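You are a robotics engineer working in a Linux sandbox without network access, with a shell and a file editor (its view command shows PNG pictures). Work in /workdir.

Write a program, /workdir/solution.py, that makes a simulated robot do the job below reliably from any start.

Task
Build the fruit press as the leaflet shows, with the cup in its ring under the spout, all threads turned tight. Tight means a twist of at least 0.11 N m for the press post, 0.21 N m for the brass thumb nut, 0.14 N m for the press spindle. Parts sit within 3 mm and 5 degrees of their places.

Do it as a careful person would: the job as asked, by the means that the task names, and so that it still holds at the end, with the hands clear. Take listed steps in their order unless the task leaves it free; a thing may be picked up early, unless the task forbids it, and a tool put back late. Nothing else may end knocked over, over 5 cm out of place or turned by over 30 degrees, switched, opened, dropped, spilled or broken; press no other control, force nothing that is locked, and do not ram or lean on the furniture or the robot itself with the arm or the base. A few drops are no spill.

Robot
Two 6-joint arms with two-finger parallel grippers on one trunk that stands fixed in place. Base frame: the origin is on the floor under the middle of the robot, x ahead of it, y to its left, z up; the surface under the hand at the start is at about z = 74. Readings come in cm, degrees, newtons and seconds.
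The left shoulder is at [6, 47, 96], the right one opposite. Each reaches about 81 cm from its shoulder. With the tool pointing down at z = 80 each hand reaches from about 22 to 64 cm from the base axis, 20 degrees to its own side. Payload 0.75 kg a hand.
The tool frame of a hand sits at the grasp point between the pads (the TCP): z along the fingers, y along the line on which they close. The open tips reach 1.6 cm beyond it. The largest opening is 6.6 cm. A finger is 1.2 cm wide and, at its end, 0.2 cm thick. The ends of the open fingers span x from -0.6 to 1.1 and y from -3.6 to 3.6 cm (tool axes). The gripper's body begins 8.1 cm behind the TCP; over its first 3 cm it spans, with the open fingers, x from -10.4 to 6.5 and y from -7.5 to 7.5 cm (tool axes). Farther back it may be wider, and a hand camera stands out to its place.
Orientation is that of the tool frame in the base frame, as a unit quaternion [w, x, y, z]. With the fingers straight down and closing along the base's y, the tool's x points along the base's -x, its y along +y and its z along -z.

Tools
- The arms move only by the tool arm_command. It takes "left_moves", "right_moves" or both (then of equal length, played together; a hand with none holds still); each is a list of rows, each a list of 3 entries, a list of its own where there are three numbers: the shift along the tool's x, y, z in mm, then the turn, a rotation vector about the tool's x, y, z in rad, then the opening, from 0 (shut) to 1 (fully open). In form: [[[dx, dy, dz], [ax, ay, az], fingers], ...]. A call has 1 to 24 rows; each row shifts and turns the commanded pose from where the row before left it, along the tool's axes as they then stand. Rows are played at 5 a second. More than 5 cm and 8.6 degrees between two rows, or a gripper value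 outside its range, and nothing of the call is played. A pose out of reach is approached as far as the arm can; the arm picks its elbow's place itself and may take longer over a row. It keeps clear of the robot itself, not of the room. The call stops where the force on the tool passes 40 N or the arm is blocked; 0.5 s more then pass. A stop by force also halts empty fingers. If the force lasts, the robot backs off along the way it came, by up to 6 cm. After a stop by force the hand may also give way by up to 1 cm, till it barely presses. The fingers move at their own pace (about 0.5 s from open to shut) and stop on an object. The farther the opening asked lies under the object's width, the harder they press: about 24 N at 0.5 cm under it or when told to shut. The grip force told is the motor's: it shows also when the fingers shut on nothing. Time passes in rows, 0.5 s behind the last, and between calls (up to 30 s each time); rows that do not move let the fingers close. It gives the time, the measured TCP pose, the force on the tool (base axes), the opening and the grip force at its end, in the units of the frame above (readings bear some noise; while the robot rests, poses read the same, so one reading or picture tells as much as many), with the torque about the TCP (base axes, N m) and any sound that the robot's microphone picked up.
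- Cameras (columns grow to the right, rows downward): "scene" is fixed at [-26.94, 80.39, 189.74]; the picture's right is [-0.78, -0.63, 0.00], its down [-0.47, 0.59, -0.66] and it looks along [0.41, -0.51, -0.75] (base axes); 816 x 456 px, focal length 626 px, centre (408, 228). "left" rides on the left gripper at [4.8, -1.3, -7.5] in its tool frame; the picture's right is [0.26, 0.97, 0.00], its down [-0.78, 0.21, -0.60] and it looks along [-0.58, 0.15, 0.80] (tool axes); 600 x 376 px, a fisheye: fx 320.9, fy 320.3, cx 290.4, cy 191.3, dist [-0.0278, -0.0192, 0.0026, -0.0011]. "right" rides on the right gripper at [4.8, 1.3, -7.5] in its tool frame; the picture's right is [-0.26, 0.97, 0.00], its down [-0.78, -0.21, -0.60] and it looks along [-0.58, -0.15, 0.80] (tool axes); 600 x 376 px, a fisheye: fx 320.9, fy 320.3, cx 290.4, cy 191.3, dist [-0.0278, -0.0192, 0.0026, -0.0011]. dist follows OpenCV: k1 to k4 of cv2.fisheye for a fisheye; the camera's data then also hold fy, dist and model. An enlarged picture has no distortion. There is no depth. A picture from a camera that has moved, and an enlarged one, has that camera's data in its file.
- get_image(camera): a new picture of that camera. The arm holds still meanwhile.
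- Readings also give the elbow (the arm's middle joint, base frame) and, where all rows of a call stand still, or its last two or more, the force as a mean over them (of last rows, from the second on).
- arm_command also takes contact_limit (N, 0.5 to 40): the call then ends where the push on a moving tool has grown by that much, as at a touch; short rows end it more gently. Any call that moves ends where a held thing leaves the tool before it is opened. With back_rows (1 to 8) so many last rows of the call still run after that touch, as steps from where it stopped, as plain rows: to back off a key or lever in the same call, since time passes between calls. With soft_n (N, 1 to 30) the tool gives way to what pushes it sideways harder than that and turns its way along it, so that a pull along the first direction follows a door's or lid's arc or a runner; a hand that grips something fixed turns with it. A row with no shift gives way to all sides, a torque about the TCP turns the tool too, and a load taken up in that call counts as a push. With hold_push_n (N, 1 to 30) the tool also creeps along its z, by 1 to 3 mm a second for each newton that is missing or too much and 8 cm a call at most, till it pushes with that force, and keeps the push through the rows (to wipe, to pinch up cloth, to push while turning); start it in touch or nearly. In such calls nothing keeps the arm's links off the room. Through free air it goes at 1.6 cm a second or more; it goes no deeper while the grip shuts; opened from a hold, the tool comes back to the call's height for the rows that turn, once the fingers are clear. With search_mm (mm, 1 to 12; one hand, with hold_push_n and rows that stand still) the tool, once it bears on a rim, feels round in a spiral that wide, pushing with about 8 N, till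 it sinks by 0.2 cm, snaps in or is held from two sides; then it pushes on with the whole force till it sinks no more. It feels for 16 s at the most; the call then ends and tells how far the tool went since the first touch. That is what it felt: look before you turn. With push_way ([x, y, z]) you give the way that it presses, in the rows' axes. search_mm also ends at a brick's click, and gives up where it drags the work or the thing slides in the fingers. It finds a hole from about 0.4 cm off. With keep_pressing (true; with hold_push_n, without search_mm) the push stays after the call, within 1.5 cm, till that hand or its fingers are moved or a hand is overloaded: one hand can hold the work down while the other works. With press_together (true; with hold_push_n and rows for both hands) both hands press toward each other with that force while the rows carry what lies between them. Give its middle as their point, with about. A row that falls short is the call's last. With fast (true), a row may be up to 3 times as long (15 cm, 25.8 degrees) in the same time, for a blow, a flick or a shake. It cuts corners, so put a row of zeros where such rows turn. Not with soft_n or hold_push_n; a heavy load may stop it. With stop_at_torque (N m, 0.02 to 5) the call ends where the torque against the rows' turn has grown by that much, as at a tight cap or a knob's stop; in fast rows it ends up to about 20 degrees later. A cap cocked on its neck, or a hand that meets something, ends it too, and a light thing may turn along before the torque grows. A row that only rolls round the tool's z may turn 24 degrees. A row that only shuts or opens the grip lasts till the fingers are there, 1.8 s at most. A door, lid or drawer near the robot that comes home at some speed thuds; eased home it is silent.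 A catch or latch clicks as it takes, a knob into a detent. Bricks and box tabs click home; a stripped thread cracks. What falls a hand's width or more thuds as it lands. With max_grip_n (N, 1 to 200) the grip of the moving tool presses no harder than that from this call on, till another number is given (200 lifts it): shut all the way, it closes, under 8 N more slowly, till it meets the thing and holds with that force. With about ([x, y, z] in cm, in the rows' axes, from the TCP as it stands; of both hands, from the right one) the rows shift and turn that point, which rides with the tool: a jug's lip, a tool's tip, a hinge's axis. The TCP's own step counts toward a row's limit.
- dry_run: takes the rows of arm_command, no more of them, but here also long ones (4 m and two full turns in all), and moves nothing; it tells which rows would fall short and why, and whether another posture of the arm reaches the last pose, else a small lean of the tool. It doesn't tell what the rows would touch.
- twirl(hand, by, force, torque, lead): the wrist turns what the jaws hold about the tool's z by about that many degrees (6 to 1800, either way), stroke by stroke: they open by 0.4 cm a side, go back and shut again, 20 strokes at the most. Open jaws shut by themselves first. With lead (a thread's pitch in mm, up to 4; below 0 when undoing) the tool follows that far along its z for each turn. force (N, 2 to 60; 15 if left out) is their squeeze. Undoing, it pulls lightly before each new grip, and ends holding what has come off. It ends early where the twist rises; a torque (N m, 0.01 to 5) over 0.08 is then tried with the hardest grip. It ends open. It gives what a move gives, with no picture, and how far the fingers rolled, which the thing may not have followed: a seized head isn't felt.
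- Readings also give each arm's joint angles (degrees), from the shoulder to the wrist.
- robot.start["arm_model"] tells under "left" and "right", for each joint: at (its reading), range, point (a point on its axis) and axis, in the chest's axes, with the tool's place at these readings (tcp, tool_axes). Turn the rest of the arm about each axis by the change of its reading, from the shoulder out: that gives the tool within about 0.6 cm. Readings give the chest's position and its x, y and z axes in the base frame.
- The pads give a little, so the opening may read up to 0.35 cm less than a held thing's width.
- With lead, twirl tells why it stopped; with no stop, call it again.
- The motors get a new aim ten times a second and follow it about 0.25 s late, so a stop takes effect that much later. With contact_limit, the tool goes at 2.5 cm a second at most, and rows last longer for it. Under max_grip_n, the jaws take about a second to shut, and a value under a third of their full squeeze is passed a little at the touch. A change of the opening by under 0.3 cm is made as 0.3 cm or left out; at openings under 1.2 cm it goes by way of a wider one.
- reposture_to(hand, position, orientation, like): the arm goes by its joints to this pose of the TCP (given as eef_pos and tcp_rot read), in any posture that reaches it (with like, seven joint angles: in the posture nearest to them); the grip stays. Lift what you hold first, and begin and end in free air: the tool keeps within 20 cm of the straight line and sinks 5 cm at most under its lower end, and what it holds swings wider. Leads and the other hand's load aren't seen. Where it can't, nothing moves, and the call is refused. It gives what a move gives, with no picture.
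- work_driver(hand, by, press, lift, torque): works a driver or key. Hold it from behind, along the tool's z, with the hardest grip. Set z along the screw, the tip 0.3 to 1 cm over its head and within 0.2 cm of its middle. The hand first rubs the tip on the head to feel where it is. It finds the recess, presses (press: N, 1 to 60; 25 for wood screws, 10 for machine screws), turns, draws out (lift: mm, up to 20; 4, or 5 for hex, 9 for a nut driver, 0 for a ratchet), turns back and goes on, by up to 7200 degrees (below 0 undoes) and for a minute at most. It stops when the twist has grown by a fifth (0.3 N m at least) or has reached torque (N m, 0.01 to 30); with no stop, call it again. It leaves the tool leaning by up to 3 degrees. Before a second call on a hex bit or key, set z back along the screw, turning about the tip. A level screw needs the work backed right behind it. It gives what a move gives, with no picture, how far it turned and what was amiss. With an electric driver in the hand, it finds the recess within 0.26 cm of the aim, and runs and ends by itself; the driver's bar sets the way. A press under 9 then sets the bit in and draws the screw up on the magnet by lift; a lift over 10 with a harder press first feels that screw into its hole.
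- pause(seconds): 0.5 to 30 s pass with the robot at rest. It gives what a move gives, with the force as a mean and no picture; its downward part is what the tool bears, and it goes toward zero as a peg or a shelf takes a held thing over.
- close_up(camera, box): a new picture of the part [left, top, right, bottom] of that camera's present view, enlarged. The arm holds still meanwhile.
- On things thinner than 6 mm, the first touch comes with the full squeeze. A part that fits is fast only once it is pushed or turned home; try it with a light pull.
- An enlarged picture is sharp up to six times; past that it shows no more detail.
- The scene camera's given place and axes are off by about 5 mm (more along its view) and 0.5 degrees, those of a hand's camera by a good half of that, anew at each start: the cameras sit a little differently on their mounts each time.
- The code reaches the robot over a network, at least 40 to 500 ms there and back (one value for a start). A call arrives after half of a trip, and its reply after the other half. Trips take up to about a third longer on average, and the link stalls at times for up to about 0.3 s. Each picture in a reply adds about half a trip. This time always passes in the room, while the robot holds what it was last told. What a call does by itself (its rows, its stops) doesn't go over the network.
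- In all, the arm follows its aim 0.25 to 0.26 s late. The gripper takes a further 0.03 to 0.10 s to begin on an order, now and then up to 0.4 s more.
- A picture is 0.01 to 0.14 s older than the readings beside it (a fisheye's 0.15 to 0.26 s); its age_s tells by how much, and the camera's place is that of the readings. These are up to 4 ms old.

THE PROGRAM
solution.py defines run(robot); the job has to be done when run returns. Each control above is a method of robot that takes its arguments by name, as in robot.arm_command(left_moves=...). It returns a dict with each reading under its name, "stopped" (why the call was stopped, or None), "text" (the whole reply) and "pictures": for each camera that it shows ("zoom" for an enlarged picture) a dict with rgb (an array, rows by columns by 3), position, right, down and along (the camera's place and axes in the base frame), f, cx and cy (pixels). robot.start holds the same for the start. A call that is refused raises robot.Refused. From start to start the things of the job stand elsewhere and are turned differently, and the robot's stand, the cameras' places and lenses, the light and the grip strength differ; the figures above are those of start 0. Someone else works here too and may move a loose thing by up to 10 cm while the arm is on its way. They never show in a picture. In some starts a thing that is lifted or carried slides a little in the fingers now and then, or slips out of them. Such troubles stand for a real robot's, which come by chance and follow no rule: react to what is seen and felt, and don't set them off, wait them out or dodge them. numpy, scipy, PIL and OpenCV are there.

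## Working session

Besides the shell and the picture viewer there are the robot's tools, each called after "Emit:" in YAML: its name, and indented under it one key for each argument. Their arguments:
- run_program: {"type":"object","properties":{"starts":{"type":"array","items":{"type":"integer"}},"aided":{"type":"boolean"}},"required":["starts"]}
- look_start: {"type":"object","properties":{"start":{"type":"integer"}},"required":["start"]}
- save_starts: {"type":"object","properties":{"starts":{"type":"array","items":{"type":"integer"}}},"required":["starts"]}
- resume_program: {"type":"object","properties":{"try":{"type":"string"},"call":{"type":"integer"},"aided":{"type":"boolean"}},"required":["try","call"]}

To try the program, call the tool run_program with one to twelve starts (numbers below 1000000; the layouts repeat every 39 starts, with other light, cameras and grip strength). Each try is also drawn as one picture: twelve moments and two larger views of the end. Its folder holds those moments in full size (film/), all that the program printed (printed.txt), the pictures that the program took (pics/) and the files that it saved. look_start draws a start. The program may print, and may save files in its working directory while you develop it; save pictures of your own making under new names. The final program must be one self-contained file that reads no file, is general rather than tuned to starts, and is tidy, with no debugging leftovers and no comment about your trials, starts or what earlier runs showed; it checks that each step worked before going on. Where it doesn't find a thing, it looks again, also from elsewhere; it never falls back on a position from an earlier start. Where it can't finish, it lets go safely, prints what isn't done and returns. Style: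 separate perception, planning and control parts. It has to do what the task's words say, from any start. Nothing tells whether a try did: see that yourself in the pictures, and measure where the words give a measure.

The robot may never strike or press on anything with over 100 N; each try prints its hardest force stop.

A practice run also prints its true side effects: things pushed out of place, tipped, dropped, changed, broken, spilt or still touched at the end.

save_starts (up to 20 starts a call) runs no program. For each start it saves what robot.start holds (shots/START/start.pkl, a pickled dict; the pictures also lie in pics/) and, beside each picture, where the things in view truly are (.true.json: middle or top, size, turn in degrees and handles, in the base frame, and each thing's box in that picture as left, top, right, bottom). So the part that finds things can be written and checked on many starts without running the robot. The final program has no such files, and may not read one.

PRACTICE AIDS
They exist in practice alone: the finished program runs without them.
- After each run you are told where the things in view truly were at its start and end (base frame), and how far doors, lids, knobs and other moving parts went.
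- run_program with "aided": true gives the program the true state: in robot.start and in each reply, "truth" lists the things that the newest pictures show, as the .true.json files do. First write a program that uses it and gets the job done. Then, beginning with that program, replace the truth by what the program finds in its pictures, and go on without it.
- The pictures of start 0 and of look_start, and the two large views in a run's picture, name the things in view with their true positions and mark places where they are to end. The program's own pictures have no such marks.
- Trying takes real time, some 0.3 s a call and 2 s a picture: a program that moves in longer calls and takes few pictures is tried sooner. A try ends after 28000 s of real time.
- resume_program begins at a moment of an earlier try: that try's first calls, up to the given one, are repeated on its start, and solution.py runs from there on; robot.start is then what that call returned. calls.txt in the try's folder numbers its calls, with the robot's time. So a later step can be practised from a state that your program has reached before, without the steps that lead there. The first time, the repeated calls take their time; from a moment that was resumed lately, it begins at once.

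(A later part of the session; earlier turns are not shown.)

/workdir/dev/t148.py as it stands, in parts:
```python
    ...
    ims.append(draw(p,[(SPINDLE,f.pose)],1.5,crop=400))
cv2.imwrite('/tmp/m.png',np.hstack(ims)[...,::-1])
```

Emit:
run_program:
  starts: [314,316,318,319,322,323,324,332,333,335,336,350]

```text
start 314: the program ran to its end; ended at 2161 s after 1058 calls; force stops 0; side effects: none; picture: runs/049_start314/film.png
truly, at the start (base frame, cm): oak stave middle [41.9, 44.4, 79.7], turned -83.0 degrees; oak stave middle [42.4, 40.2, 79.7], turned -83.0 degrees; oak stave middle [43.0, 36.1, 79.7], turned -83.0 degrees; oak stave middle [43.5, 31.9, 79.7], turned -83.0 degrees; oak stave middle [44.0, 27.7, 79.7], turned -83.0 degrees; oak stave middle [47.5, 45.1, 79.7], turned -83.0 degrees; oak stave middle [48.0, 40.9, 79.7], turned -83.0 degrees; oak stave middle [48.5, 36.8, 79.7], turned -83.0 degrees; oak stave middle [49.0, 32.6, 79.7], turned -83.0 degrees; oak stave middle [49.5, 28.4, 79.7], turned -83.0 degrees; basket hoop middle [51.6, -19.8, 74.8], turned 2.0 degrees; pressing ram middle [30.0, 25.2, 79.6], turned 8.0 degrees; press yoke middle [30.9, -23.2, 75.0], turned -90.0 degrees; enamel juice cup middle [61.0, 39.1, 75.7], turned -21.0 degrees; press post middle [38.2, -16.1, 83.7], turned -91.0 degrees; brass thumb nut middle [38.1, -21.0, 77.5], turned -91.0 degrees
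truly, at the end (base frame, cm): oak stave middle [42.5, 0.2, 84.6], turned -126.0 degrees; oak stave middle [46.0, -0.9, 84.6], turned 90.0 degrees; oak stave middle [49.5, 0.2, 84.6], turned 126.0 degrees; oak stave middle [51.6, 3.2, 84.6], turned 162.0 degrees; oak stave middle [49.5, 9.8, 84.6], turned -126.0 degrees; oak stave middle [46.0, 10.9, 84.6], turned 90.0 degrees; oak stave middle [42.5, 9.8, 84.6], turned 126.0 degrees; oak stave middle [40.4, 6.8, 84.6], turned 162.0 degrees; oak stave middle [40.4, 3.2, 84.6], turned -162.0 degrees; oak stave middle [51.6, 6.8, 84.6], turned 18.0 degrees; basket hoop middle [46.0, 5.1, 88.9], turned 0.0 degrees; pressing ram middle [46.1, 4.9, 85.3], turned -12.0 degrees; press yoke middle [46.0, 5.1, 93.2], turned 90.0 degrees; enamel juice cup middle [33.7, 5.1, 76.9], turned -97.0 degrees; press post middle [46.0, 15.8, 87.9], turned -150.0 degrees; press post middle [46.0, -5.8, 87.9], turned -121.0 degrees

start 316: the program ran to its end; ended at 2693 s after 1112 calls; force stops 0; side effects: none; picture: runs/049_start316/film.png
truly, at the start (base frame, cm): oak stave middle [40.7, 35.2, 79.7], turned -89.0 degrees; oak stave middle [40.8, 31.0, 79.7], turned -89.0 degrees; oak stave middle [40.9, 26.8, 79.7], turned -89.0 degrees; oak stave middle [41.0, 22.6, 79.7], turned -89.0 degrees; oak stave middle [41.1, 18.4, 79.7], turned -89.0 degrees; oak stave middle [46.3, 35.3, 79.7], turned -89.0 degrees; oak stave middle [46.4, 31.1, 79.7], turned -89.0 degrees; oak stave middle [46.5, 26.9, 79.7], turned -89.0 degrees; oak stave middle [46.6, 22.7, 79.7], turned -89.0 degrees; oak stave middle [46.7, 18.5, 79.7], turned -89.0 degrees; basket hoop middle [51.3, -39.5, 74.8], turned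 -2.0 degrees; pressing ram middle [29.3, 22.6, 79.6], turned 177.0 degrees; press yoke middle [25.1, -32.8, 75.0], turned -89.0 degrees; enamel juice cup middle [28.9, 36.3, 75.7], turned 48.0 degrees; press post middle [37.4, -20.3, 83.7], turned -93.0 degrees; brass thumb nut middle [37.2, -25.2, 77.5], turned -93.0 degrees
truly, at the end (base frame, cm): oak stave middle [35.4, -1.8, 84.6], turned -162.0 degrees; oak stave middle [44.4, -4.8, 84.6], turned 126.0 degrees; oak stave middle [46.6, -1.8, 84.6], turned 162.0 degrees; oak stave middle [46.7, 1.8, 84.6], turned -162.0 degrees; oak stave middle [44.5, 4.7, 84.6], turned -126.0 degrees; oak stave middle [41.0, 5.9, 84.6], turned 90.0 degrees; oak stave middle [37.6, 4.7, 84.6], turned 126.0 degrees; oak stave middle [35.4, 1.8, 84.6], turned -18.0 degrees; oak stave middle [37.7, -4.7, 84.6], turned 54.0 degrees; oak stave middle [41.0, -5.9, 84.6], turned -90.0 degrees; basket hoop middle [40.9, -0.1, 88.9], turned 179.0 degrees; pressing ram middle [41.1, -0.1, 85.3], turned 67.0 degrees; press yoke middle [41.0, 0.1, 93.2], turned -90.0 degrees; enamel juice cup middle [28.7, -0.1, 76.9], turned 139.0 degrees; press post middle [41.0, -10.8, 87.9], turned 165.0 degrees; brass thumb nut middle [41.0, 10.8, 94.6], turned 179.0 degrees

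start 318: the program ran to its end; ended at 2323 s after 1122 calls; force stops 0; side effects: none; picture: runs/049_start318/film.png
truly, at the start (base frame, cm): oak stave middle [45.2, 36.4, 79.7], turned -90.0 degrees; oak stave middle [45.2, 32.2, 79.7], turned -90.0 degrees; oak stave middle [45.2, 28.0, 79.7], turned -90.0 degrees; oak stave middle [45.2, 23.8, 79.7], turned -90.0 degrees; oak stave middle [45.2, 19.6, 79.7], turned -90.0 degrees; oak stave middle [50.8, 36.4, 79.7], turned -90.0 degrees; oak stave middle [50.8, 32.2, 79.7], turned -90.0 degrees; oak stave middle [50.8, 28.0, 79.7], turned -90.0 degrees; oak stave middle [50.8, 23.8, 79.7], turned -90.0 degrees; oak stave middle [50.8, 19.6, 79.7], turned -90.0 degrees; basket hoop middle [58.6, -24.8, 74.8], turned 113.0 degrees; pressing ram middle [34.1, 23.9, 79.6], turned 51.0 degrees; press yoke middle [29.5, -33.8, 75.0], turned -86.0 degrees; enamel juice cup middle [65.9, 34.9, 75.7], turned -21.0 degrees; press post middle [37.8, -19.4, 83.7], turned -78.0 degrees; brass thumb nut middle [38.8, -24.2, 77.5], turned -78.0 degrees
truly, at the end (base frame, cm): oak stave middle [46.0, -5.9, 84.6], turned -90.0 degrees; oak stave middle [49.5, -4.8, 84.6], turned -54.0 degrees; oak stave middle [51.6, 1.8, 84.6], turned -162.0 degrees; oak stave middle [49.5, 4.8, 84.6], turned -126.0 degrees; oak stave middle [46.0, 5.9, 84.6], turned -90.0 degrees; oak stave middle [42.5, 4.7, 84.6], turned -54.0 degrees; oak stave middle [40.4, 1.8, 84.6], turned 162.0 degrees; oak stave middle [40.4, -1.9, 84.6], turned -162.0 degrees; oak stave middle [42.6, -4.6, 84.6], turned -126.0 degrees; basket hoop middle [45.9, -0.1, 88.9], turned -179.0 degrees; pressing ram middle [46.1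, -0.1, 85.3], turned 110.0 degrees; press yoke middle [46.1, 0.1, 93.2], turned -90.0 degrees; enamel juice cup middle [33.8, -0.1, 76.9], turned -2.0 degrees; press post middle [46.0, 10.8, 87.9], turned 180.0 degrees; brass thumb nut middle [46.0, -10.8, 94.6], turned -51.0 degrees; press post middle [46.0, -10.8, 87.9], turned 70.0 degrees
Again: the nut 1 has left the fingers.
Again: the nut 1 has to be found again: it is no longer where it was.
Again: the spindle has left the fingers.

start 319: the program ran to its end; ended at 2265 s after 1007 calls; force stops 0; side effects: none; picture: runs/049_start319/film.png
truly, at the start (base frame, cm): oak stave middle [38.5, 37.2, 79.7], turned -77.0 degrees; oak stave middle [39.4, 33.2, 79.7], turned -77.0 degrees; oak stave middle [40.4, 29.1, 79.7], turned -77.0 degrees; oak stave middle [41.3, 25.0, 79.7], turned -77.0 degrees; oak stave middle [42.3, 20.9, 79.7], turned -77.0 degrees; oak stave middle [43.9, 38.5, 79.7], turned -77.0 degrees; oak stave middle [44.9, 34.4, 79.7], turned -77.0 degrees; oak stave middle [45.8, 30.3, 79.7], turned -77.0 degrees; oak stave middle [46.8, 26.2, 79.7], turned -77.0 degrees; oak stave middle [47.8, 22.2, 79.7], turned -77.0 degrees; basket hoop middle [48.9, -23.2, 74.8], turned 61.0 degrees; pressing ram middle [27.0, 22.3, 79.6], turned -93.0 degrees; press yoke middle [25.0, -27.5, 75.0], turned -88.0 degrees; enamel juice cup middle [29.9, 45.4, 75.7], turned -17.0 degrees; press post middle [33.3, -17.2, 83.7], turned -93.0 degrees; brass thumb nut middle [33.0, -22.1, 77.5], turned -93.0 degrees
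truly, at the end (base frame, cm): oak stave middle [41.0, -5.9, 84.6], turned -90.0 degrees; oak stave middle [44.5, -4.8, 84.6], turned 126.0 degrees; oak stave middle [46.6, -1.8, 84.6], turned 162.0 degrees; oak stave middle [46.6, 1.8, 84.6], turned -162.0 degrees; oak stave middle [44.5, 4.8, 84.6], turned -126.0 degrees; oak stave middle [41.0, 5.9, 84.6], turned -90.0 degrees; oak stave middle [37.5, 4.7, 84.6], turned -54.0 degrees; oak stave middle [35.4, 1.8, 84.6], turned -18.0 degrees; oak stave middle [35.4, -1.9, 84.6], turned -162.0 degrees; oak stave middle [37.5, -4.8, 84.6], turned -126.0 degrees; basket hoop middle [40.8, -0.1, 88.9], turned 1.0 degrees; pressing ram middle [41.0, -0.1, 85.3], turned 67.0 degrees; press yoke middle [40.9, 0.1, 93.2], turned 90.0 degrees; enamel juice cup middle [28.7, 0.0, 76.9], turned 72.0 degrees; press post middle [41.0, 10.8, 87.9], turned -74.0 degrees; brass thumb nut middle [41.0, 10.8, 94.6], turned -139.0 degrees
Again: the ram has to be found again: it is no longer where it was.

start 322: the program ran to its end; ended at 2332 s after 1162 calls; force stops 0; side effects: none; picture: runs/049_start322/film.png
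truly, at the start (base frame, cm): oak stave middle [41.8, 52.6, 79.7], turned -92.0 degrees; oak stave middle [41.7, 48.4, 79.7], turned -92.0 degrees; oak stave middle [41.6, 44.2, 79.7], turned -92.0 degrees; oak stave middle [41.5, 40.0, 79.7], turned -92.0 degrees; oak stave middle [41.4, 35.8, 79.7], turned -92.0 degrees; oak stave middle [47.4, 52.4, 79.7], turned -92.0 degrees; oak stave middle [47.3, 48.2, 79.7], turned -92.0 degrees; oak stave middle [47.2, 44.1, 79.7], turned -92.0 degrees; oak stave middle [47.1, 39.9, 79.7], turned -92.0 degrees; oak stave middle [47.0, 35.7, 79.7], turned -92.0 degrees; basket hoop middle [52.9, -22.1, 74.8], turned 93.0 degrees; pressing ram middle [29.0, 48.9, 79.6], turned 115.0 degrees; press yoke middle [29.9, -27.1, 75.0], turned 89.0 degrees; enamel juice cup middle [55.8, 63.8, 75.7], turned -102.0 degrees; press post middle [37.3, -7.6, 83.7], turned -93.0 degrees; brass thumb nut middle [37.1, -12.5, 77.5], turned -93.0 degrees
truly, at the end (base frame, cm): oak stave middle [46.0, 9.1, 84.6], turned -90.0 degrees; oak stave middle [49.5, 10.2, 84.6], turned 126.0 degrees; oak stave middle [51.6, 13.1, 84.6], turned 162.0 degrees; oak stave middle [51.6, 16.9, 84.6], turned 18.0 degrees; oak stave middle [49.4, 19.8, 84.6], turned -126.0 degrees; oak stave middle [46.1, 20.9, 84.6], turned 90.0 degrees; oak stave middle [42.6, 19.7, 84.6], turned 126.0 degrees; oak stave middle [40.4, 16.8, 84.6], turned 162.0 degrees; oak stave middle [40.3, 13.2, 84.6], turned -162.0 degrees; oak stave middle [42.5, 10.2, 84.6], turned -126.0 degrees; basket hoop middle [46.1, 15.0, 88.9], turned -179.0 degrees; pressing ram middle [46.0, 15.1, 85.3], turned -164.0 degrees; press yoke middle [46.1, 15.0, 93.2], turned -90.0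 degrees; enamel juice cup middle [33.8, 14.9, 76.9], turned 29.0 degrees; press post middle [46.0, 25.8, 87.9], turned -31.0 degrees; brass thumb nut middle [46.0, 25.8, 94.6], turned -33.0 degrees

start 323: the program ran to its end; ended at 2611 s after 1166 calls; force stops 0; side effects: none; picture: runs/049_start323/film.png
truly, at the start (base frame, cm): oak stave middle [55.2, 42.2, 79.7], turned -88.0 degrees; oak stave middle [55.3, 38.0, 79.7], turned -88.0 degrees; oak stave middle [55.4, 33.8, 79.7], turned -88.0 degrees; oak stave middle [55.6, 29.6, 79.7], turned -88.0 degrees; oak stave middle [55.7, 25.4, 79.7], turned -88.0 degrees; oak stave middle [60.7, 42.4, 79.7], turned -88.0 degrees; oak stave middle [60.9, 38.2, 79.7], turned -88.0 degrees; oak stave middle [61.0, 34.0, 79.7], turned -88.0 degrees; oak stave middle [61.1, 29.8, 79.7], turned -88.0 degrees; oak stave middle [61.3, 25.6, 79.7], turned -88.0 degrees; basket hoop middle [68.6, -26.4, 74.8], turned 105.0 degrees; pressing ram middle [43.6, 39.4, 79.6], turned -154.0 degrees; press yoke middle [38.9, -31.8, 75.0], turned -96.0 degrees; enamel juice cup middle [71.3, 30.0, 75.7], turned 21.0 degrees; press post middle [49.7, -13.9, 83.7], turned -96.0 degrees; brass thumb nut middle [49.2, -18.8, 77.5], turned -96.0 degrees
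truly, at the end (base frame, cm):

start 324: the program ran to its end; ended at 2266 s after 1029 calls; force stops 0; side effects: none; picture: runs/049_start324/film.png
truly, at the start (base frame, cm): oak stave middle [50.8, 46.6, 79.7], turned -74.0 degrees; oak stave middle [52.0, 42.6, 79.7], turned -74.0 degrees; oak stave middle [53.2, 38.6, 79.7], turned -74.0 degrees; oak stave middle [54.4, 34.5, 79.7], turned -74.0 degrees; oak stave middle [55.6, 30.5, 79.7], turned -74.0 degrees; oak stave middle [56.2, 48.2, 79.7], turned -74.0 degrees; oak stave middle [57.4, 44.2, 79.7], turned -74.0 degrees; oak stave middle [58.6, 40.1, 79.7], turned -74.0 degrees; oak stave middle [59.8, 36.1, 79.7], turned -74.0 degrees; oak stave middle [60.9, 32.1, 79.7], turned -74.0 degrees; basket hoop middle [51.0, -20.3, 74.8], turned -16.0 degrees; pressing ram middle [37.9, 35.0, 79.6], turned -8.0 degrees; press yoke middle [26.8, -27.6, 75.0], turned 91.0 degrees; enamel juice cup middle [36.7, 53.7, 75.7], turned 80.0 degrees; press post middle [35.0, -8.9, 83.7], turned -88.0 degrees; brass thumb nut middle [35.1, -13.7, 77.5], turned -88.0 degrees
truly, at the end (base frame, cm): oak stave middle [51.6, 8.2, 84.6], turned -18.0 degrees; oak stave middle [46.0, 4.1, 84.6], turned 90.0 degrees; oak stave middle [49.5, 5.2, 84.6], turned 126.0 degrees; oak stave middle [51.6, 11.8, 84.6], turned -162.0 degrees; oak stave middle [49.4, 14.8, 84.6], turned 54.0 degrees; oak stave middle [46.0, 15.9, 84.6], turned 90.0 degrees; oak stave middle [42.5, 14.8, 84.6], turned 126.0 degrees; oak stave middle [40.4, 11.9, 84.6], turned -18.0 degrees; oak stave middle [40.4, 8.2, 84.6], turned 18.0 degrees; oak stave middle [42.5, 5.2, 84.6], turned -126.0 degrees;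 basket hoop middle [45.9, 10.0, 88.9], turned -1.0 degrees; pressing ram middle [46.1, 9.9, 85.3], turned -28.0 degrees; press yoke middle [46.1, 10.1, 93.2], turned -90.0 degrees; enamel juice cup middle [33.8, 9.9, 76.9], turned 150.0 degrees; press post middle [46.0, 20.8, 87.9], turned -30.0 degrees; brass thumb nut middle [46.0, 20.8, 94.6], turned -25.0 degrees

start 332: the program ran to its end; ended at 2362 s after 1128 calls; force stops 0; side effects: none; picture: runs/049_start332/film.png
truly, at the start (base frame, cm): oak stave middle [48.5, 42.3, 79.7], turned -93.0 degrees; oak stave middle [48.3, 38.1, 79.7], turned -93.0 degrees; oak stave middle [48.1, 33.9, 79.7], turned -93.0 degrees; oak stave middle [47.8, 29.7, 79.7], turned -93.0 degrees; oak stave middle [47.6, 25.5, 79.7], turned -93.0 degrees; oak stave middle [54.1, 42.0, 79.7], turned -93.0 degrees; oak stave middle [53.9, 37.8, 79.7], turned -93.0 degrees; oak stave middle [53.7, 33.6, 79.7], turned -93.0 degrees; oak stave middle [53.4, 29.4, 79.7], turned -93.0 degrees; oak stave middle [53.2, 25.2, 79.7], turned -93.0 degrees; basket hoop middle [56.7, -23.3, 74.8], turned -91.0 degrees; pressing ram middle [33.5, 27.4, 79.6], turned -71.0 degrees; press yoke middle [28.6, -24.2, 75.0], turned 93.0 degrees; enamel juice cup middle [37.9, 43.6, 75.7], turned -144.0 degrees; press post middle [36.6, -12.7, 83.7], turned -85.0 degrees; brass thumb nut middle [37.0, -17.6, 77.5], turned -85.0 degrees
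truly, at the end (base frame, cm): oak stave middle [40.4, 3.2, 84.6], turned -162.0 degrees; oak stave middle [42.6, 0.2, 84.6], turned -126.0 degrees; oak stave middle [49.5, 0.3, 84.6], turned 126.0 degrees; oak stave middle [51.7, 6.8, 84.6], turned -162.0 degrees; oak stave middle [49.5, 9.7, 84.6], turned -126.0 degrees; oak stave middle [46.0, 10.9, 84.6], turned 90.0 degrees; oak stave middle [42.5, 9.7, 84.6], turned 126.0 degrees; oak stave middle [40.4, 6.8, 84.6], turned 162.0 degrees; oak stave middle [46.0, -0.9, 84.6], turned -90.0 degrees; oak stave middle [51.6, 3.2, 84.6], turned 162.0 degrees; basket hoop middle [45.9, 5.1, 88.9], turned 0.0 degrees; pressing ram middle [46.2, 4.9, 85.3], turned 173.0 degrees; press yoke middle [46.1, 5.1, 93.2], turned -90.0 degrees; enamel juice cup middle [33.7, 4.9, 76.9], turned 86.0 degrees; press post middle [46.0, 15.8, 87.9], turned -16.0 degrees; brass thumb nut middle [46.0, 15.8, 94.6], turned -40.0 degrees

start 333: the program ran to its end; ended at 2301 s after 1138 calls; force stops 0; side effects: none; picture: runs/049_start333/film.png
truly, at the start (base frame, cm): oak stave middle [50.2, 41.4, 79.7], turned -90.0 degrees; oak stave middle [50.2, 37.2, 79.7], turned -90.0 degrees; oak stave middle [50.2, 33.0, 79.7], turned -90.0 degrees; oak stave middle [50.2, 28.8, 79.7], turned -90.0 degrees; oak stave middle [50.2, 24.6, 79.7], turned -90.0 degrees; oak stave middle [55.8, 41.4, 79.7], turned -90.0 degrees; oak stave middle [55.8, 37.2, 79.7], turned -90.0 degrees; oak stave middle [55.8, 33.0, 79.7], turned -90.0 degrees; oak stave middle [55.8, 28.8, 79.7], turned -90.0 degrees; oak stave middle [55.8, 24.6, 79.7], turned -90.0 degrees; basket hoop middle [59.2, -20.5, 74.8], turned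 14.0 degrees; pressing ram middle [72.6, 34.1, 79.6], turned -56.0 degrees; press yoke middle [34.2, -24.7, 75.0], turned -89.0 degrees; enamel juice cup middle [40.3, 45.3, 75.7], turned -89.0 degrees; press post middle [43.8, -12.7, 83.7], turned -88.0 degrees; brass thumb nut middle [44.0, -17.6, 77.5], turned -88.0 degrees
truly, at the end (base frame, cm): oak stave middle [47.6, 0.2, 84.6], turned -126.0 degrees; oak stave middle [54.5, 0.2, 84.6], turned -55.0 degrees; oak stave middle [56.6, 6.8, 84.6], turned -162.0 degrees; oak stave middle [54.5, 9.8, 84.6], turned -126.0 degrees; oak stave middle [51.0, 10.9, 84.6], turned -90.0 degrees; oak stave middle [45.4, 3.1, 84.6], turned 18.0 degrees; oak stave middle [47.5, 9.8, 84.6], turned -54.0 degrees; oak stave middle [45.4, 6.9, 84.6], turned 162.0 degrees; oak stave middle [51.0, -0.9, 84.6], turned -90.0 degrees; basket hoop middle [50.9, 5.0, 88.9], turned -1.0 degrees; pressing ram middle [51.0, 4.8, 85.3], turned -106.0 degrees; press yoke middle [50.9, 5.1, 93.2], turned 90.0 degrees; enamel juice cup middle [38.7, 4.8, 76.9], turned 11.0 degrees; press post middle [51.0, 15.8, 87.9], turned -130.0 degrees; brass thumb nut middle [51.0, 15.8, 94.6], turned -103.0 degrees; press post middle [51.0, -5.8, 87.9], turned -81.0 degrees

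start 335: the program ran to its end; ended at 1977 s after 930 calls; force stops 0; side effects: none; picture: runs/049_start335/film.png
truly, at the start (base frame, cm): oak stave middle [53.6, 41.9, 79.7], turned -99.0 degrees; oak stave middle [53.0, 37.8, 79.7], turned -99.0 degrees; oak stave middle [52.3, 33.6, 79.7], turned -99.0 degrees; oak stave middle [51.6, 29.5, 79.7], turned -99.0 degrees; oak stave middle [50.9, 25.3, 79.7], turned -99.0 degrees; oak stave middle [59.2, 41.0, 79.7], turned -99.0 degrees; oak stave middle [58.5, 36.9, 79.7], turned -99.0 degrees; oak stave middle [57.8, 32.7, 79.7], turned -99.0 degrees; oak stave middle [57.1, 28.6, 79.7], turned -99.0 degrees; oak stave middle [56.5, 24.4, 79.7], turned -99.0 degrees; basket hoop middle [56.4, -28.4, 74.8], turned -36.0 degrees; pressing ram middle [37.7, 30.0, 79.6], turned -80.0 degrees; press yoke middle [30.6, -24.9, 75.0], turned -89.0 degrees; enamel juice cup middle [36.4, 42.1, 75.7], turned -166.0 degrees; press post middle [38.3, -14.4, 83.7], turned -88.0 degrees; brass thumb nut middle [38.5, -19.3, 77.5], turned -88.0 degrees
truly, at the end (base frame, cm): oak stave middle [40.4, 3.1, 84.6], turned -162.0 degrees; oak stave middle [42.5, 0.3, 84.6], turned -126.0 degrees; oak stave middle [49.5, 0.3, 84.6], turned 126.0 degrees; oak stave middle [51.6, 6.8, 84.6], turned -161.0 degrees; oak stave middle [49.4, 9.7, 84.6], turned -126.0 degrees; oak stave middle [46.0, 10.8, 84.6], turned 89.0 degrees; oak stave middle [42.5, 9.7, 84.6], turned 126.0 degrees; oak stave middle [40.4, 6.8, 84.6], turned 162.0 degrees; oak stave middle [46.0, -0.9, 84.6], turned -90.0 degrees; oak stave middle [51.6, 3.2, 84.6], turned 162.0 degrees; basket hoop middle [46.0, 4.7,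 88.9], turned 0.0 degrees; pressing ram middle [46.1, 5.0, 85.3], turned 31.0 degrees; press yoke middle [46.0, 5.1, 93.2], turned 90.0 degrees; enamel juice cup middle [36.4, 42.1, 75.7], turned -166.0 degrees; press post middle [46.0, 15.8, 87.9], turned -142.0 degrees; brass thumb nut middle [46.0, -5.8, 94.6], turned -33.0 degrees
Again: the spindle has left the fingers.
Again: the spindle has to be found again: it is no longer where it was.
Again: the spindle has to be found again: the fingers missed it.
Again: the spindle has to be found again: the fingers missed it.
Again: the spindle has to be found again: it is no longer where it was.
Not done, since the spindle has left the fingers: spindle, cup.

start 336: the program ran to its end; ended at 3085 s after 1236 calls; force stops 0; side effects: none; picture: runs/049_start336/film.png
truly, at the start (base frame, cm): oak stave middle [54.7, 49.5, 79.7], turned -84.0 degrees; oak stave middle [55.1, 45.3, 79.7], turned -84.0 degrees; oak stave middle [55.5, 41.2, 79.7], turned -84.0 degrees; oak stave middle [55.9, 37.0, 79.7], turned -84.0 degrees; oak stave middle [56.3, 32.8, 79.7], turned -84.0 degrees; oak stave middle [60.2, 50.1, 79.7], turned -84.0 degrees; oak stave middle [60.6, 45.9, 79.7], turned -84.0 degrees; oak stave middle [61.1, 41.7, 79.7], turned -84.0 degrees; oak stave middle [61.5, 37.5, 79.7], turned -84.0 degrees; oak stave middle [61.9, 33.4, 79.7], turned -84.0 degrees; basket hoop middle [61.7, -16.0, 74.8], turned 0.0 degrees; pressing ram middle [44.4, 34.6, 79.6], turned -97.0 degrees; press yoke middle [37.7, -23.3, 75.0], turned -90.0 degrees; enamel juice cup middle [77.0, 33.4, 75.7], turned -178.0 degrees; press post middle [47.6, -10.2, 83.7], turned -88.0 degrees;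 brass thumb nut middle [47.7, -15.1, 77.5], turned -88.0 degrees
truly, at the end (base frame, cm): oak stave middle [50.4, 8.1, 84.6], turned 18.0 degrees; oak stave middle [59.5, 5.2, 84.6], turned 126.0 degrees; oak stave middle [61.6, 8.2, 84.6], turned 162.0 degrees; oak stave middle [52.5, 5.2, 84.6], turned -126.0 degrees; oak stave middle [59.4, 14.7, 84.6], turned -126.0 degrees; oak stave middle [56.0, 15.8, 84.6], turned -90.0 degrees; oak stave middle [52.6, 14.8, 84.6], turned -54.0 degrees; oak stave middle [50.4, 11.8, 84.6], turned 162.0 degrees; oak stave middle [56.0, 4.1, 84.6], turned -91.0 degrees; oak stave middle [61.6, 11.8, 84.6], turned -162.0 degrees; basket hoop middle [55.9, 9.7, 88.9], turned -180.0 degrees; pressing ram middle [56.0, 9.9, 85.3], turned 164.0 degrees; press yoke middle [56.0, 10.0, 93.2], turned 90.0 degrees; enamel juice cup middle [43.9, 10.0, 76.9], turned -178.0 degrees; press post middle [56.0, 20.8, 87.9], turned -137.0 degrees; brass thumb nut middle [56.0, 20.8, 94.6], turned 77.0 degrees
Again: the stave at -90 degrees does not go in.

start 350: the program ran to its end; ended at 2199 s after 1082 calls; force stops 0; side effects: none; picture: runs/049_start350/film.png
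truly, at the start (base frame, cm): oak stave middle [54.9, 55.0, 79.7], turned -93.0 degrees; oak stave middle [54.7, 50.8, 79.7], turned -93.0 degrees; oak stave middle [54.5, 46.6, 79.7], turned -93.0 degrees; oak stave middle [54.3, 42.4, 79.7], turned -93.0 degrees; oak stave middle [54.1, 38.2, 79.7], turned -93.0 degrees; oak stave middle [60.5, 54.7, 79.7], turned -93.0 degrees; oak stave middle [60.3, 50.5, 79.7], turned -93.0 degrees; oak stave middle [60.1, 46.3, 79.7], turned -93.0 degrees; oak stave middle [59.9, 42.1, 79.7], turned -93.0 degrees; oak stave middle [59.6, 38.0, 79.7], turned -93.0 degrees; basket hoop middle [65.1, -12.9, 74.8], turned -24.0 degrees; pressing ram middle [42.8, 36.3, 79.6], turned 170.0 degrees; press yoke middle [39.2, -15.0, 75.0], turned 92.0 degrees; enamel juice cup middle [73.0, 20.5, 75.7], turned -40.0 degrees; press post middle [47.7, -4.2, 83.7], turned -91.0 degrees; brass thumb nut middle [47.7, -9.1, 77.5], turned -91.0 degrees
truly, at the end (base frame, cm): oak stave middle [61.6, 16.8, 84.6], turned -162.0 degrees; oak stave middle [56.0, 9.1, 84.6], turned -90.0 degrees; oak stave middle [59.5, 10.2, 84.6], turned 126.0 degrees; oak stave middle [61.6, 13.2, 84.6], turned -18.0 degrees; oak stave middle [59.5, 19.7, 84.6], turned -126.0 degrees; oak stave middle [56.0, 20.9, 84.6], turned -90.0 degrees; oak stave middle [52.5, 19.8, 84.6], turned 126.0 degrees; oak stave middle [50.3, 16.8, 84.6], turned 162.0 degrees; oak stave middle [50.4, 13.2, 84.6], turned -162.0 degrees; oak stave middle [52.6, 10.2, 84.6], turned -126.0 degrees; basket hoop middle [55.9, 15.1, 88.9], turned 0.0 degrees; pressing ram middle [56.2, 14.9, 85.3], turned 0.0 degrees; press yoke middle [56.0, 15.1, 93.2], turned 90.0 degrees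; enamel juice cup middle [43.9, 14.8, 76.9], turned -1.0 degrees; press post middle [56.0, 25.8, 87.9], turned -51.0 degrees; brass thumb nut middle [56.0, 25.8, 94.6], turned -172.0 degrees
Again: the way is out of the left arm's reach.
```

```bash
cd /workdir; cp solution.py dev/final_run049.py; rm -rf dev/src_run049; cp -r src dev/src_run049; ls runs/049_start335 runs/049_start323/film; ls runs/049_start335/pics | wc -l; tail -3 runs/049_start335/calls.txt | cut -c1-200
```

```text
runs/049_start323/film:
00_0s.png
01_51s.png
02_130s.png
03_242s.png
04_383s.png
05_594s.png
06_912s.png
07_1125s.png
08_1387s.png
09_1711s.png
10_2228s.png
11_2611s.png

runs/049_start335:
calls.txt
film
film.png
pics
printed.txt
solution.py
354
928 1971.2 s reposture_to
929 1975.6 s arm_command
930 1976.5 s reposture_to
```

View /workdir/runs/049_start323/film.png

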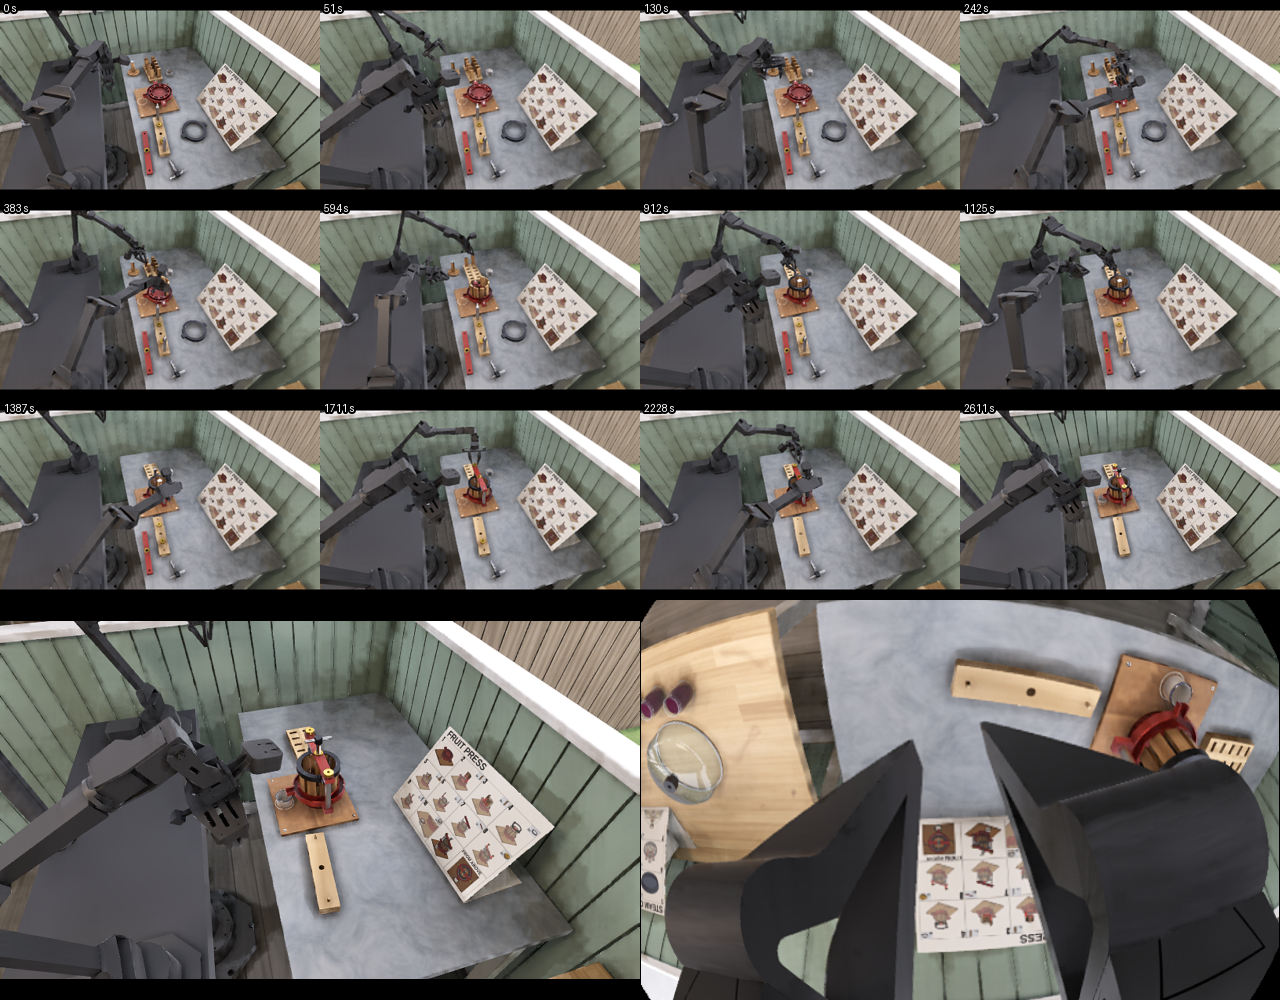

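View /workdir/runs/049_start335/film.png

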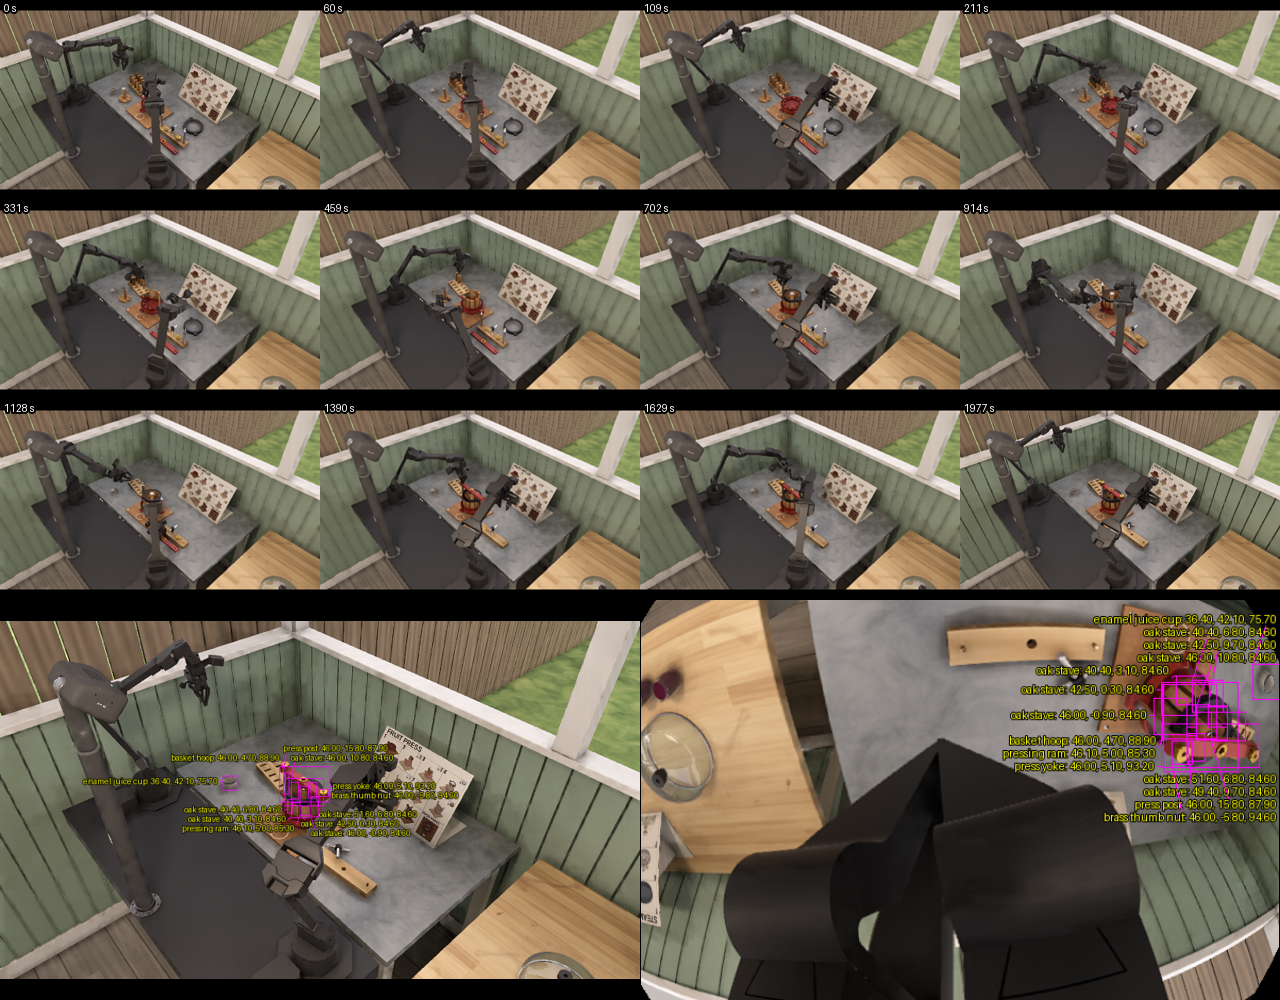

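```bash
cd /workdir; ls runs/049_start335/pics/*.png | tail -32 | xargs -n1 basename | tr '\n' ' '; python - <<'E'
import glob,cv2,numpy as np,os
F=sorted(glob.glob('/workdir/runs/049_start335/pics/*.png'))[-30:]
ims=[]
for f in F:
    i=cv2.imread(f); s=300/max(i.shape[:2]); i=cv2.resize(i,None,fx=s,fy=s,interpolation=cv2.INTER_AREA); i=np.pad(i,((0,300-i.shape[0]),(0,300-i.shape[1]),(0,0)))
    cv2.putText(i,os.path.basename(f)[:-4],(3,14),0,0.5,(0,255,255),1); ims.append(i)
cv2.imwrite('/tmp/m.png',np.vstack([np.hstack(ims[k:k+6]) for k in range(0,30,6)]))
E
sed -n '/^class Target/,$p' src/c_parts.py
```

```text
854_zoom.png 882_zoom.png 883_zoom.png 886_zoom.png 902_zoom.png 904_zoom.png 906_zoom.png 908_zoom.png 910_zoom.png 912_zoom.png 914_zoom.png 918_zoom.png 923_zoom.png 925_zoom.png 927_zoom.png 929_zoom.png 932_zoom.png 944_zoom.png 946_zoom.png 948_zoom.png 950_zoom.png 952_zoom.png 961_zoom.png 963_zoom.png 966_zoom.png 968_zoom.png 970_zoom.png 975_zoom.png 977_zoom.png 979_zoom.png 981_zoom.png 983_zoom.png class Target(namedtuple("Target", "name seats costs mouth hover play thread lead_in", defaults=[UP, 0.1, None, 0])):
    """Where a part is to go in the press: the poses at which it may be let go and their costs, the height at which it
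    first meets the press, the shift from there to where it hovers, by how much it may miss the mouth, its thread and
    how far that has to be turned before the part stays on it."""

    @property
    def home(self):
        return self.seats[0] @ shift(z=-self.thread.turns * self.thread.pitch if self.thread else 0)

    @property
    def on_stud(self):
        return bool(self.thread and self.thread.hold)

    @property
    def slides(self):
        return bool(self.hover[0])

    def way_out(self, frame):
        """The shift that takes a part from a pose by its seat to where it hovers."""
        return self.hover + UP * max(0, self.mouth - frame[2, 3])

    def within(self, press):
        return self._replace(seats=[press @ seat for seat in self.seats], mouth=self.mouth + press[2, 3])

    def holds(self, shape, frame):
        """Whether a part with this pose sits in its place, or on the thread that leads there and centres it."""
        offs = inv(self.seats[0]) @ frame @ shape.symmetries
        off = offs[gap_between(np.eye(4), offs)[1].argmin()]
        askew = gap_between(np.eye(4), off)[1] if shape.period and not self.thread else lean_of(off)
        centred = norm(off[:2, 3]) < (0.2 if self.slides else 0.5 if self.thread else 0.26)
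        return centred and askew < 5 and (self.home - self.seats[0])[2, 3] - 0.3 < off[2, 3] < 0.25


def stave_target(bearing):
    seat = turn("z", bearing) @ shift(SLOT_RADIUS, 0, TRAY_FLOOR)
    return Target(f"stave at {bearing} degrees", [seat, shift(z=1.15) @ seat], [0, 0.5], SLOT_TOP, play=0.12)


def post_target(hand):
    return Target(f"{hand} post", [shift(0, SIDES[hand] * STUD_SPAN, LUG_TOP + 0.5)], [0], STUD_TOP, thread=POST_THREAD)


def nut_target(hand):
    seat = shift(0, SIDES[hand] * STUD_SPAN, YOKE_LEVEL + YOKE_HEIGHT + 0.8)
    return Target(f"{hand} nut", [seat], [0], POST_TOP, thread=NUT_THREAD)


HOOP_TARGET = Target("hoop", shift(z=STAVE_TOP - np.array([1.35, 0.4])), [0, 0], STAVE_TOP, play=0.15)
RAM_TARGET = Target("ram", [shift(z=TRAY_FLOOR)], [0], SLOT_TOP, 9.8 * UP, 0.13)
YOKE_TARGET = Target("yoke", [standing(0, 0, YOKE_LEVEL, 90)], [0], POST_TOP)
SPINDLE_TARGET = Target("spindle", standing(0, 0, YOKE_LEVEL + 1.08, np.arange(0, 180, 15)), [0] * 12,
                        YOKE_LEVEL + BUSH_TOP, play=0.13, thread=SPINDLE_THREAD, lead_in=45)
CUP_TARGET = Target("cup", [shift(RING_PLACE, 0, BOARD_TOP)], [0], BOARD_TOP, np.array([-3.0, 0, 1.0]), 0.13)

# The leaflet's steps, in its order.
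STEPS = [*((STAVE, stave_target(bearing)) for bearing in sum(SLOT_BEARINGS, ())), (HOOP, HOOP_TARGET), (RAM, RAM_TARGET),
         *((POST, post_target(hand)) for hand in SIDES), (YOKE, YOKE_TARGET), *((NUT, nut_target(hand)) for hand in SIDES),
         (SPINDLE, SPINDLE_TARGET), (CUP, CUP_TARGET)]
```

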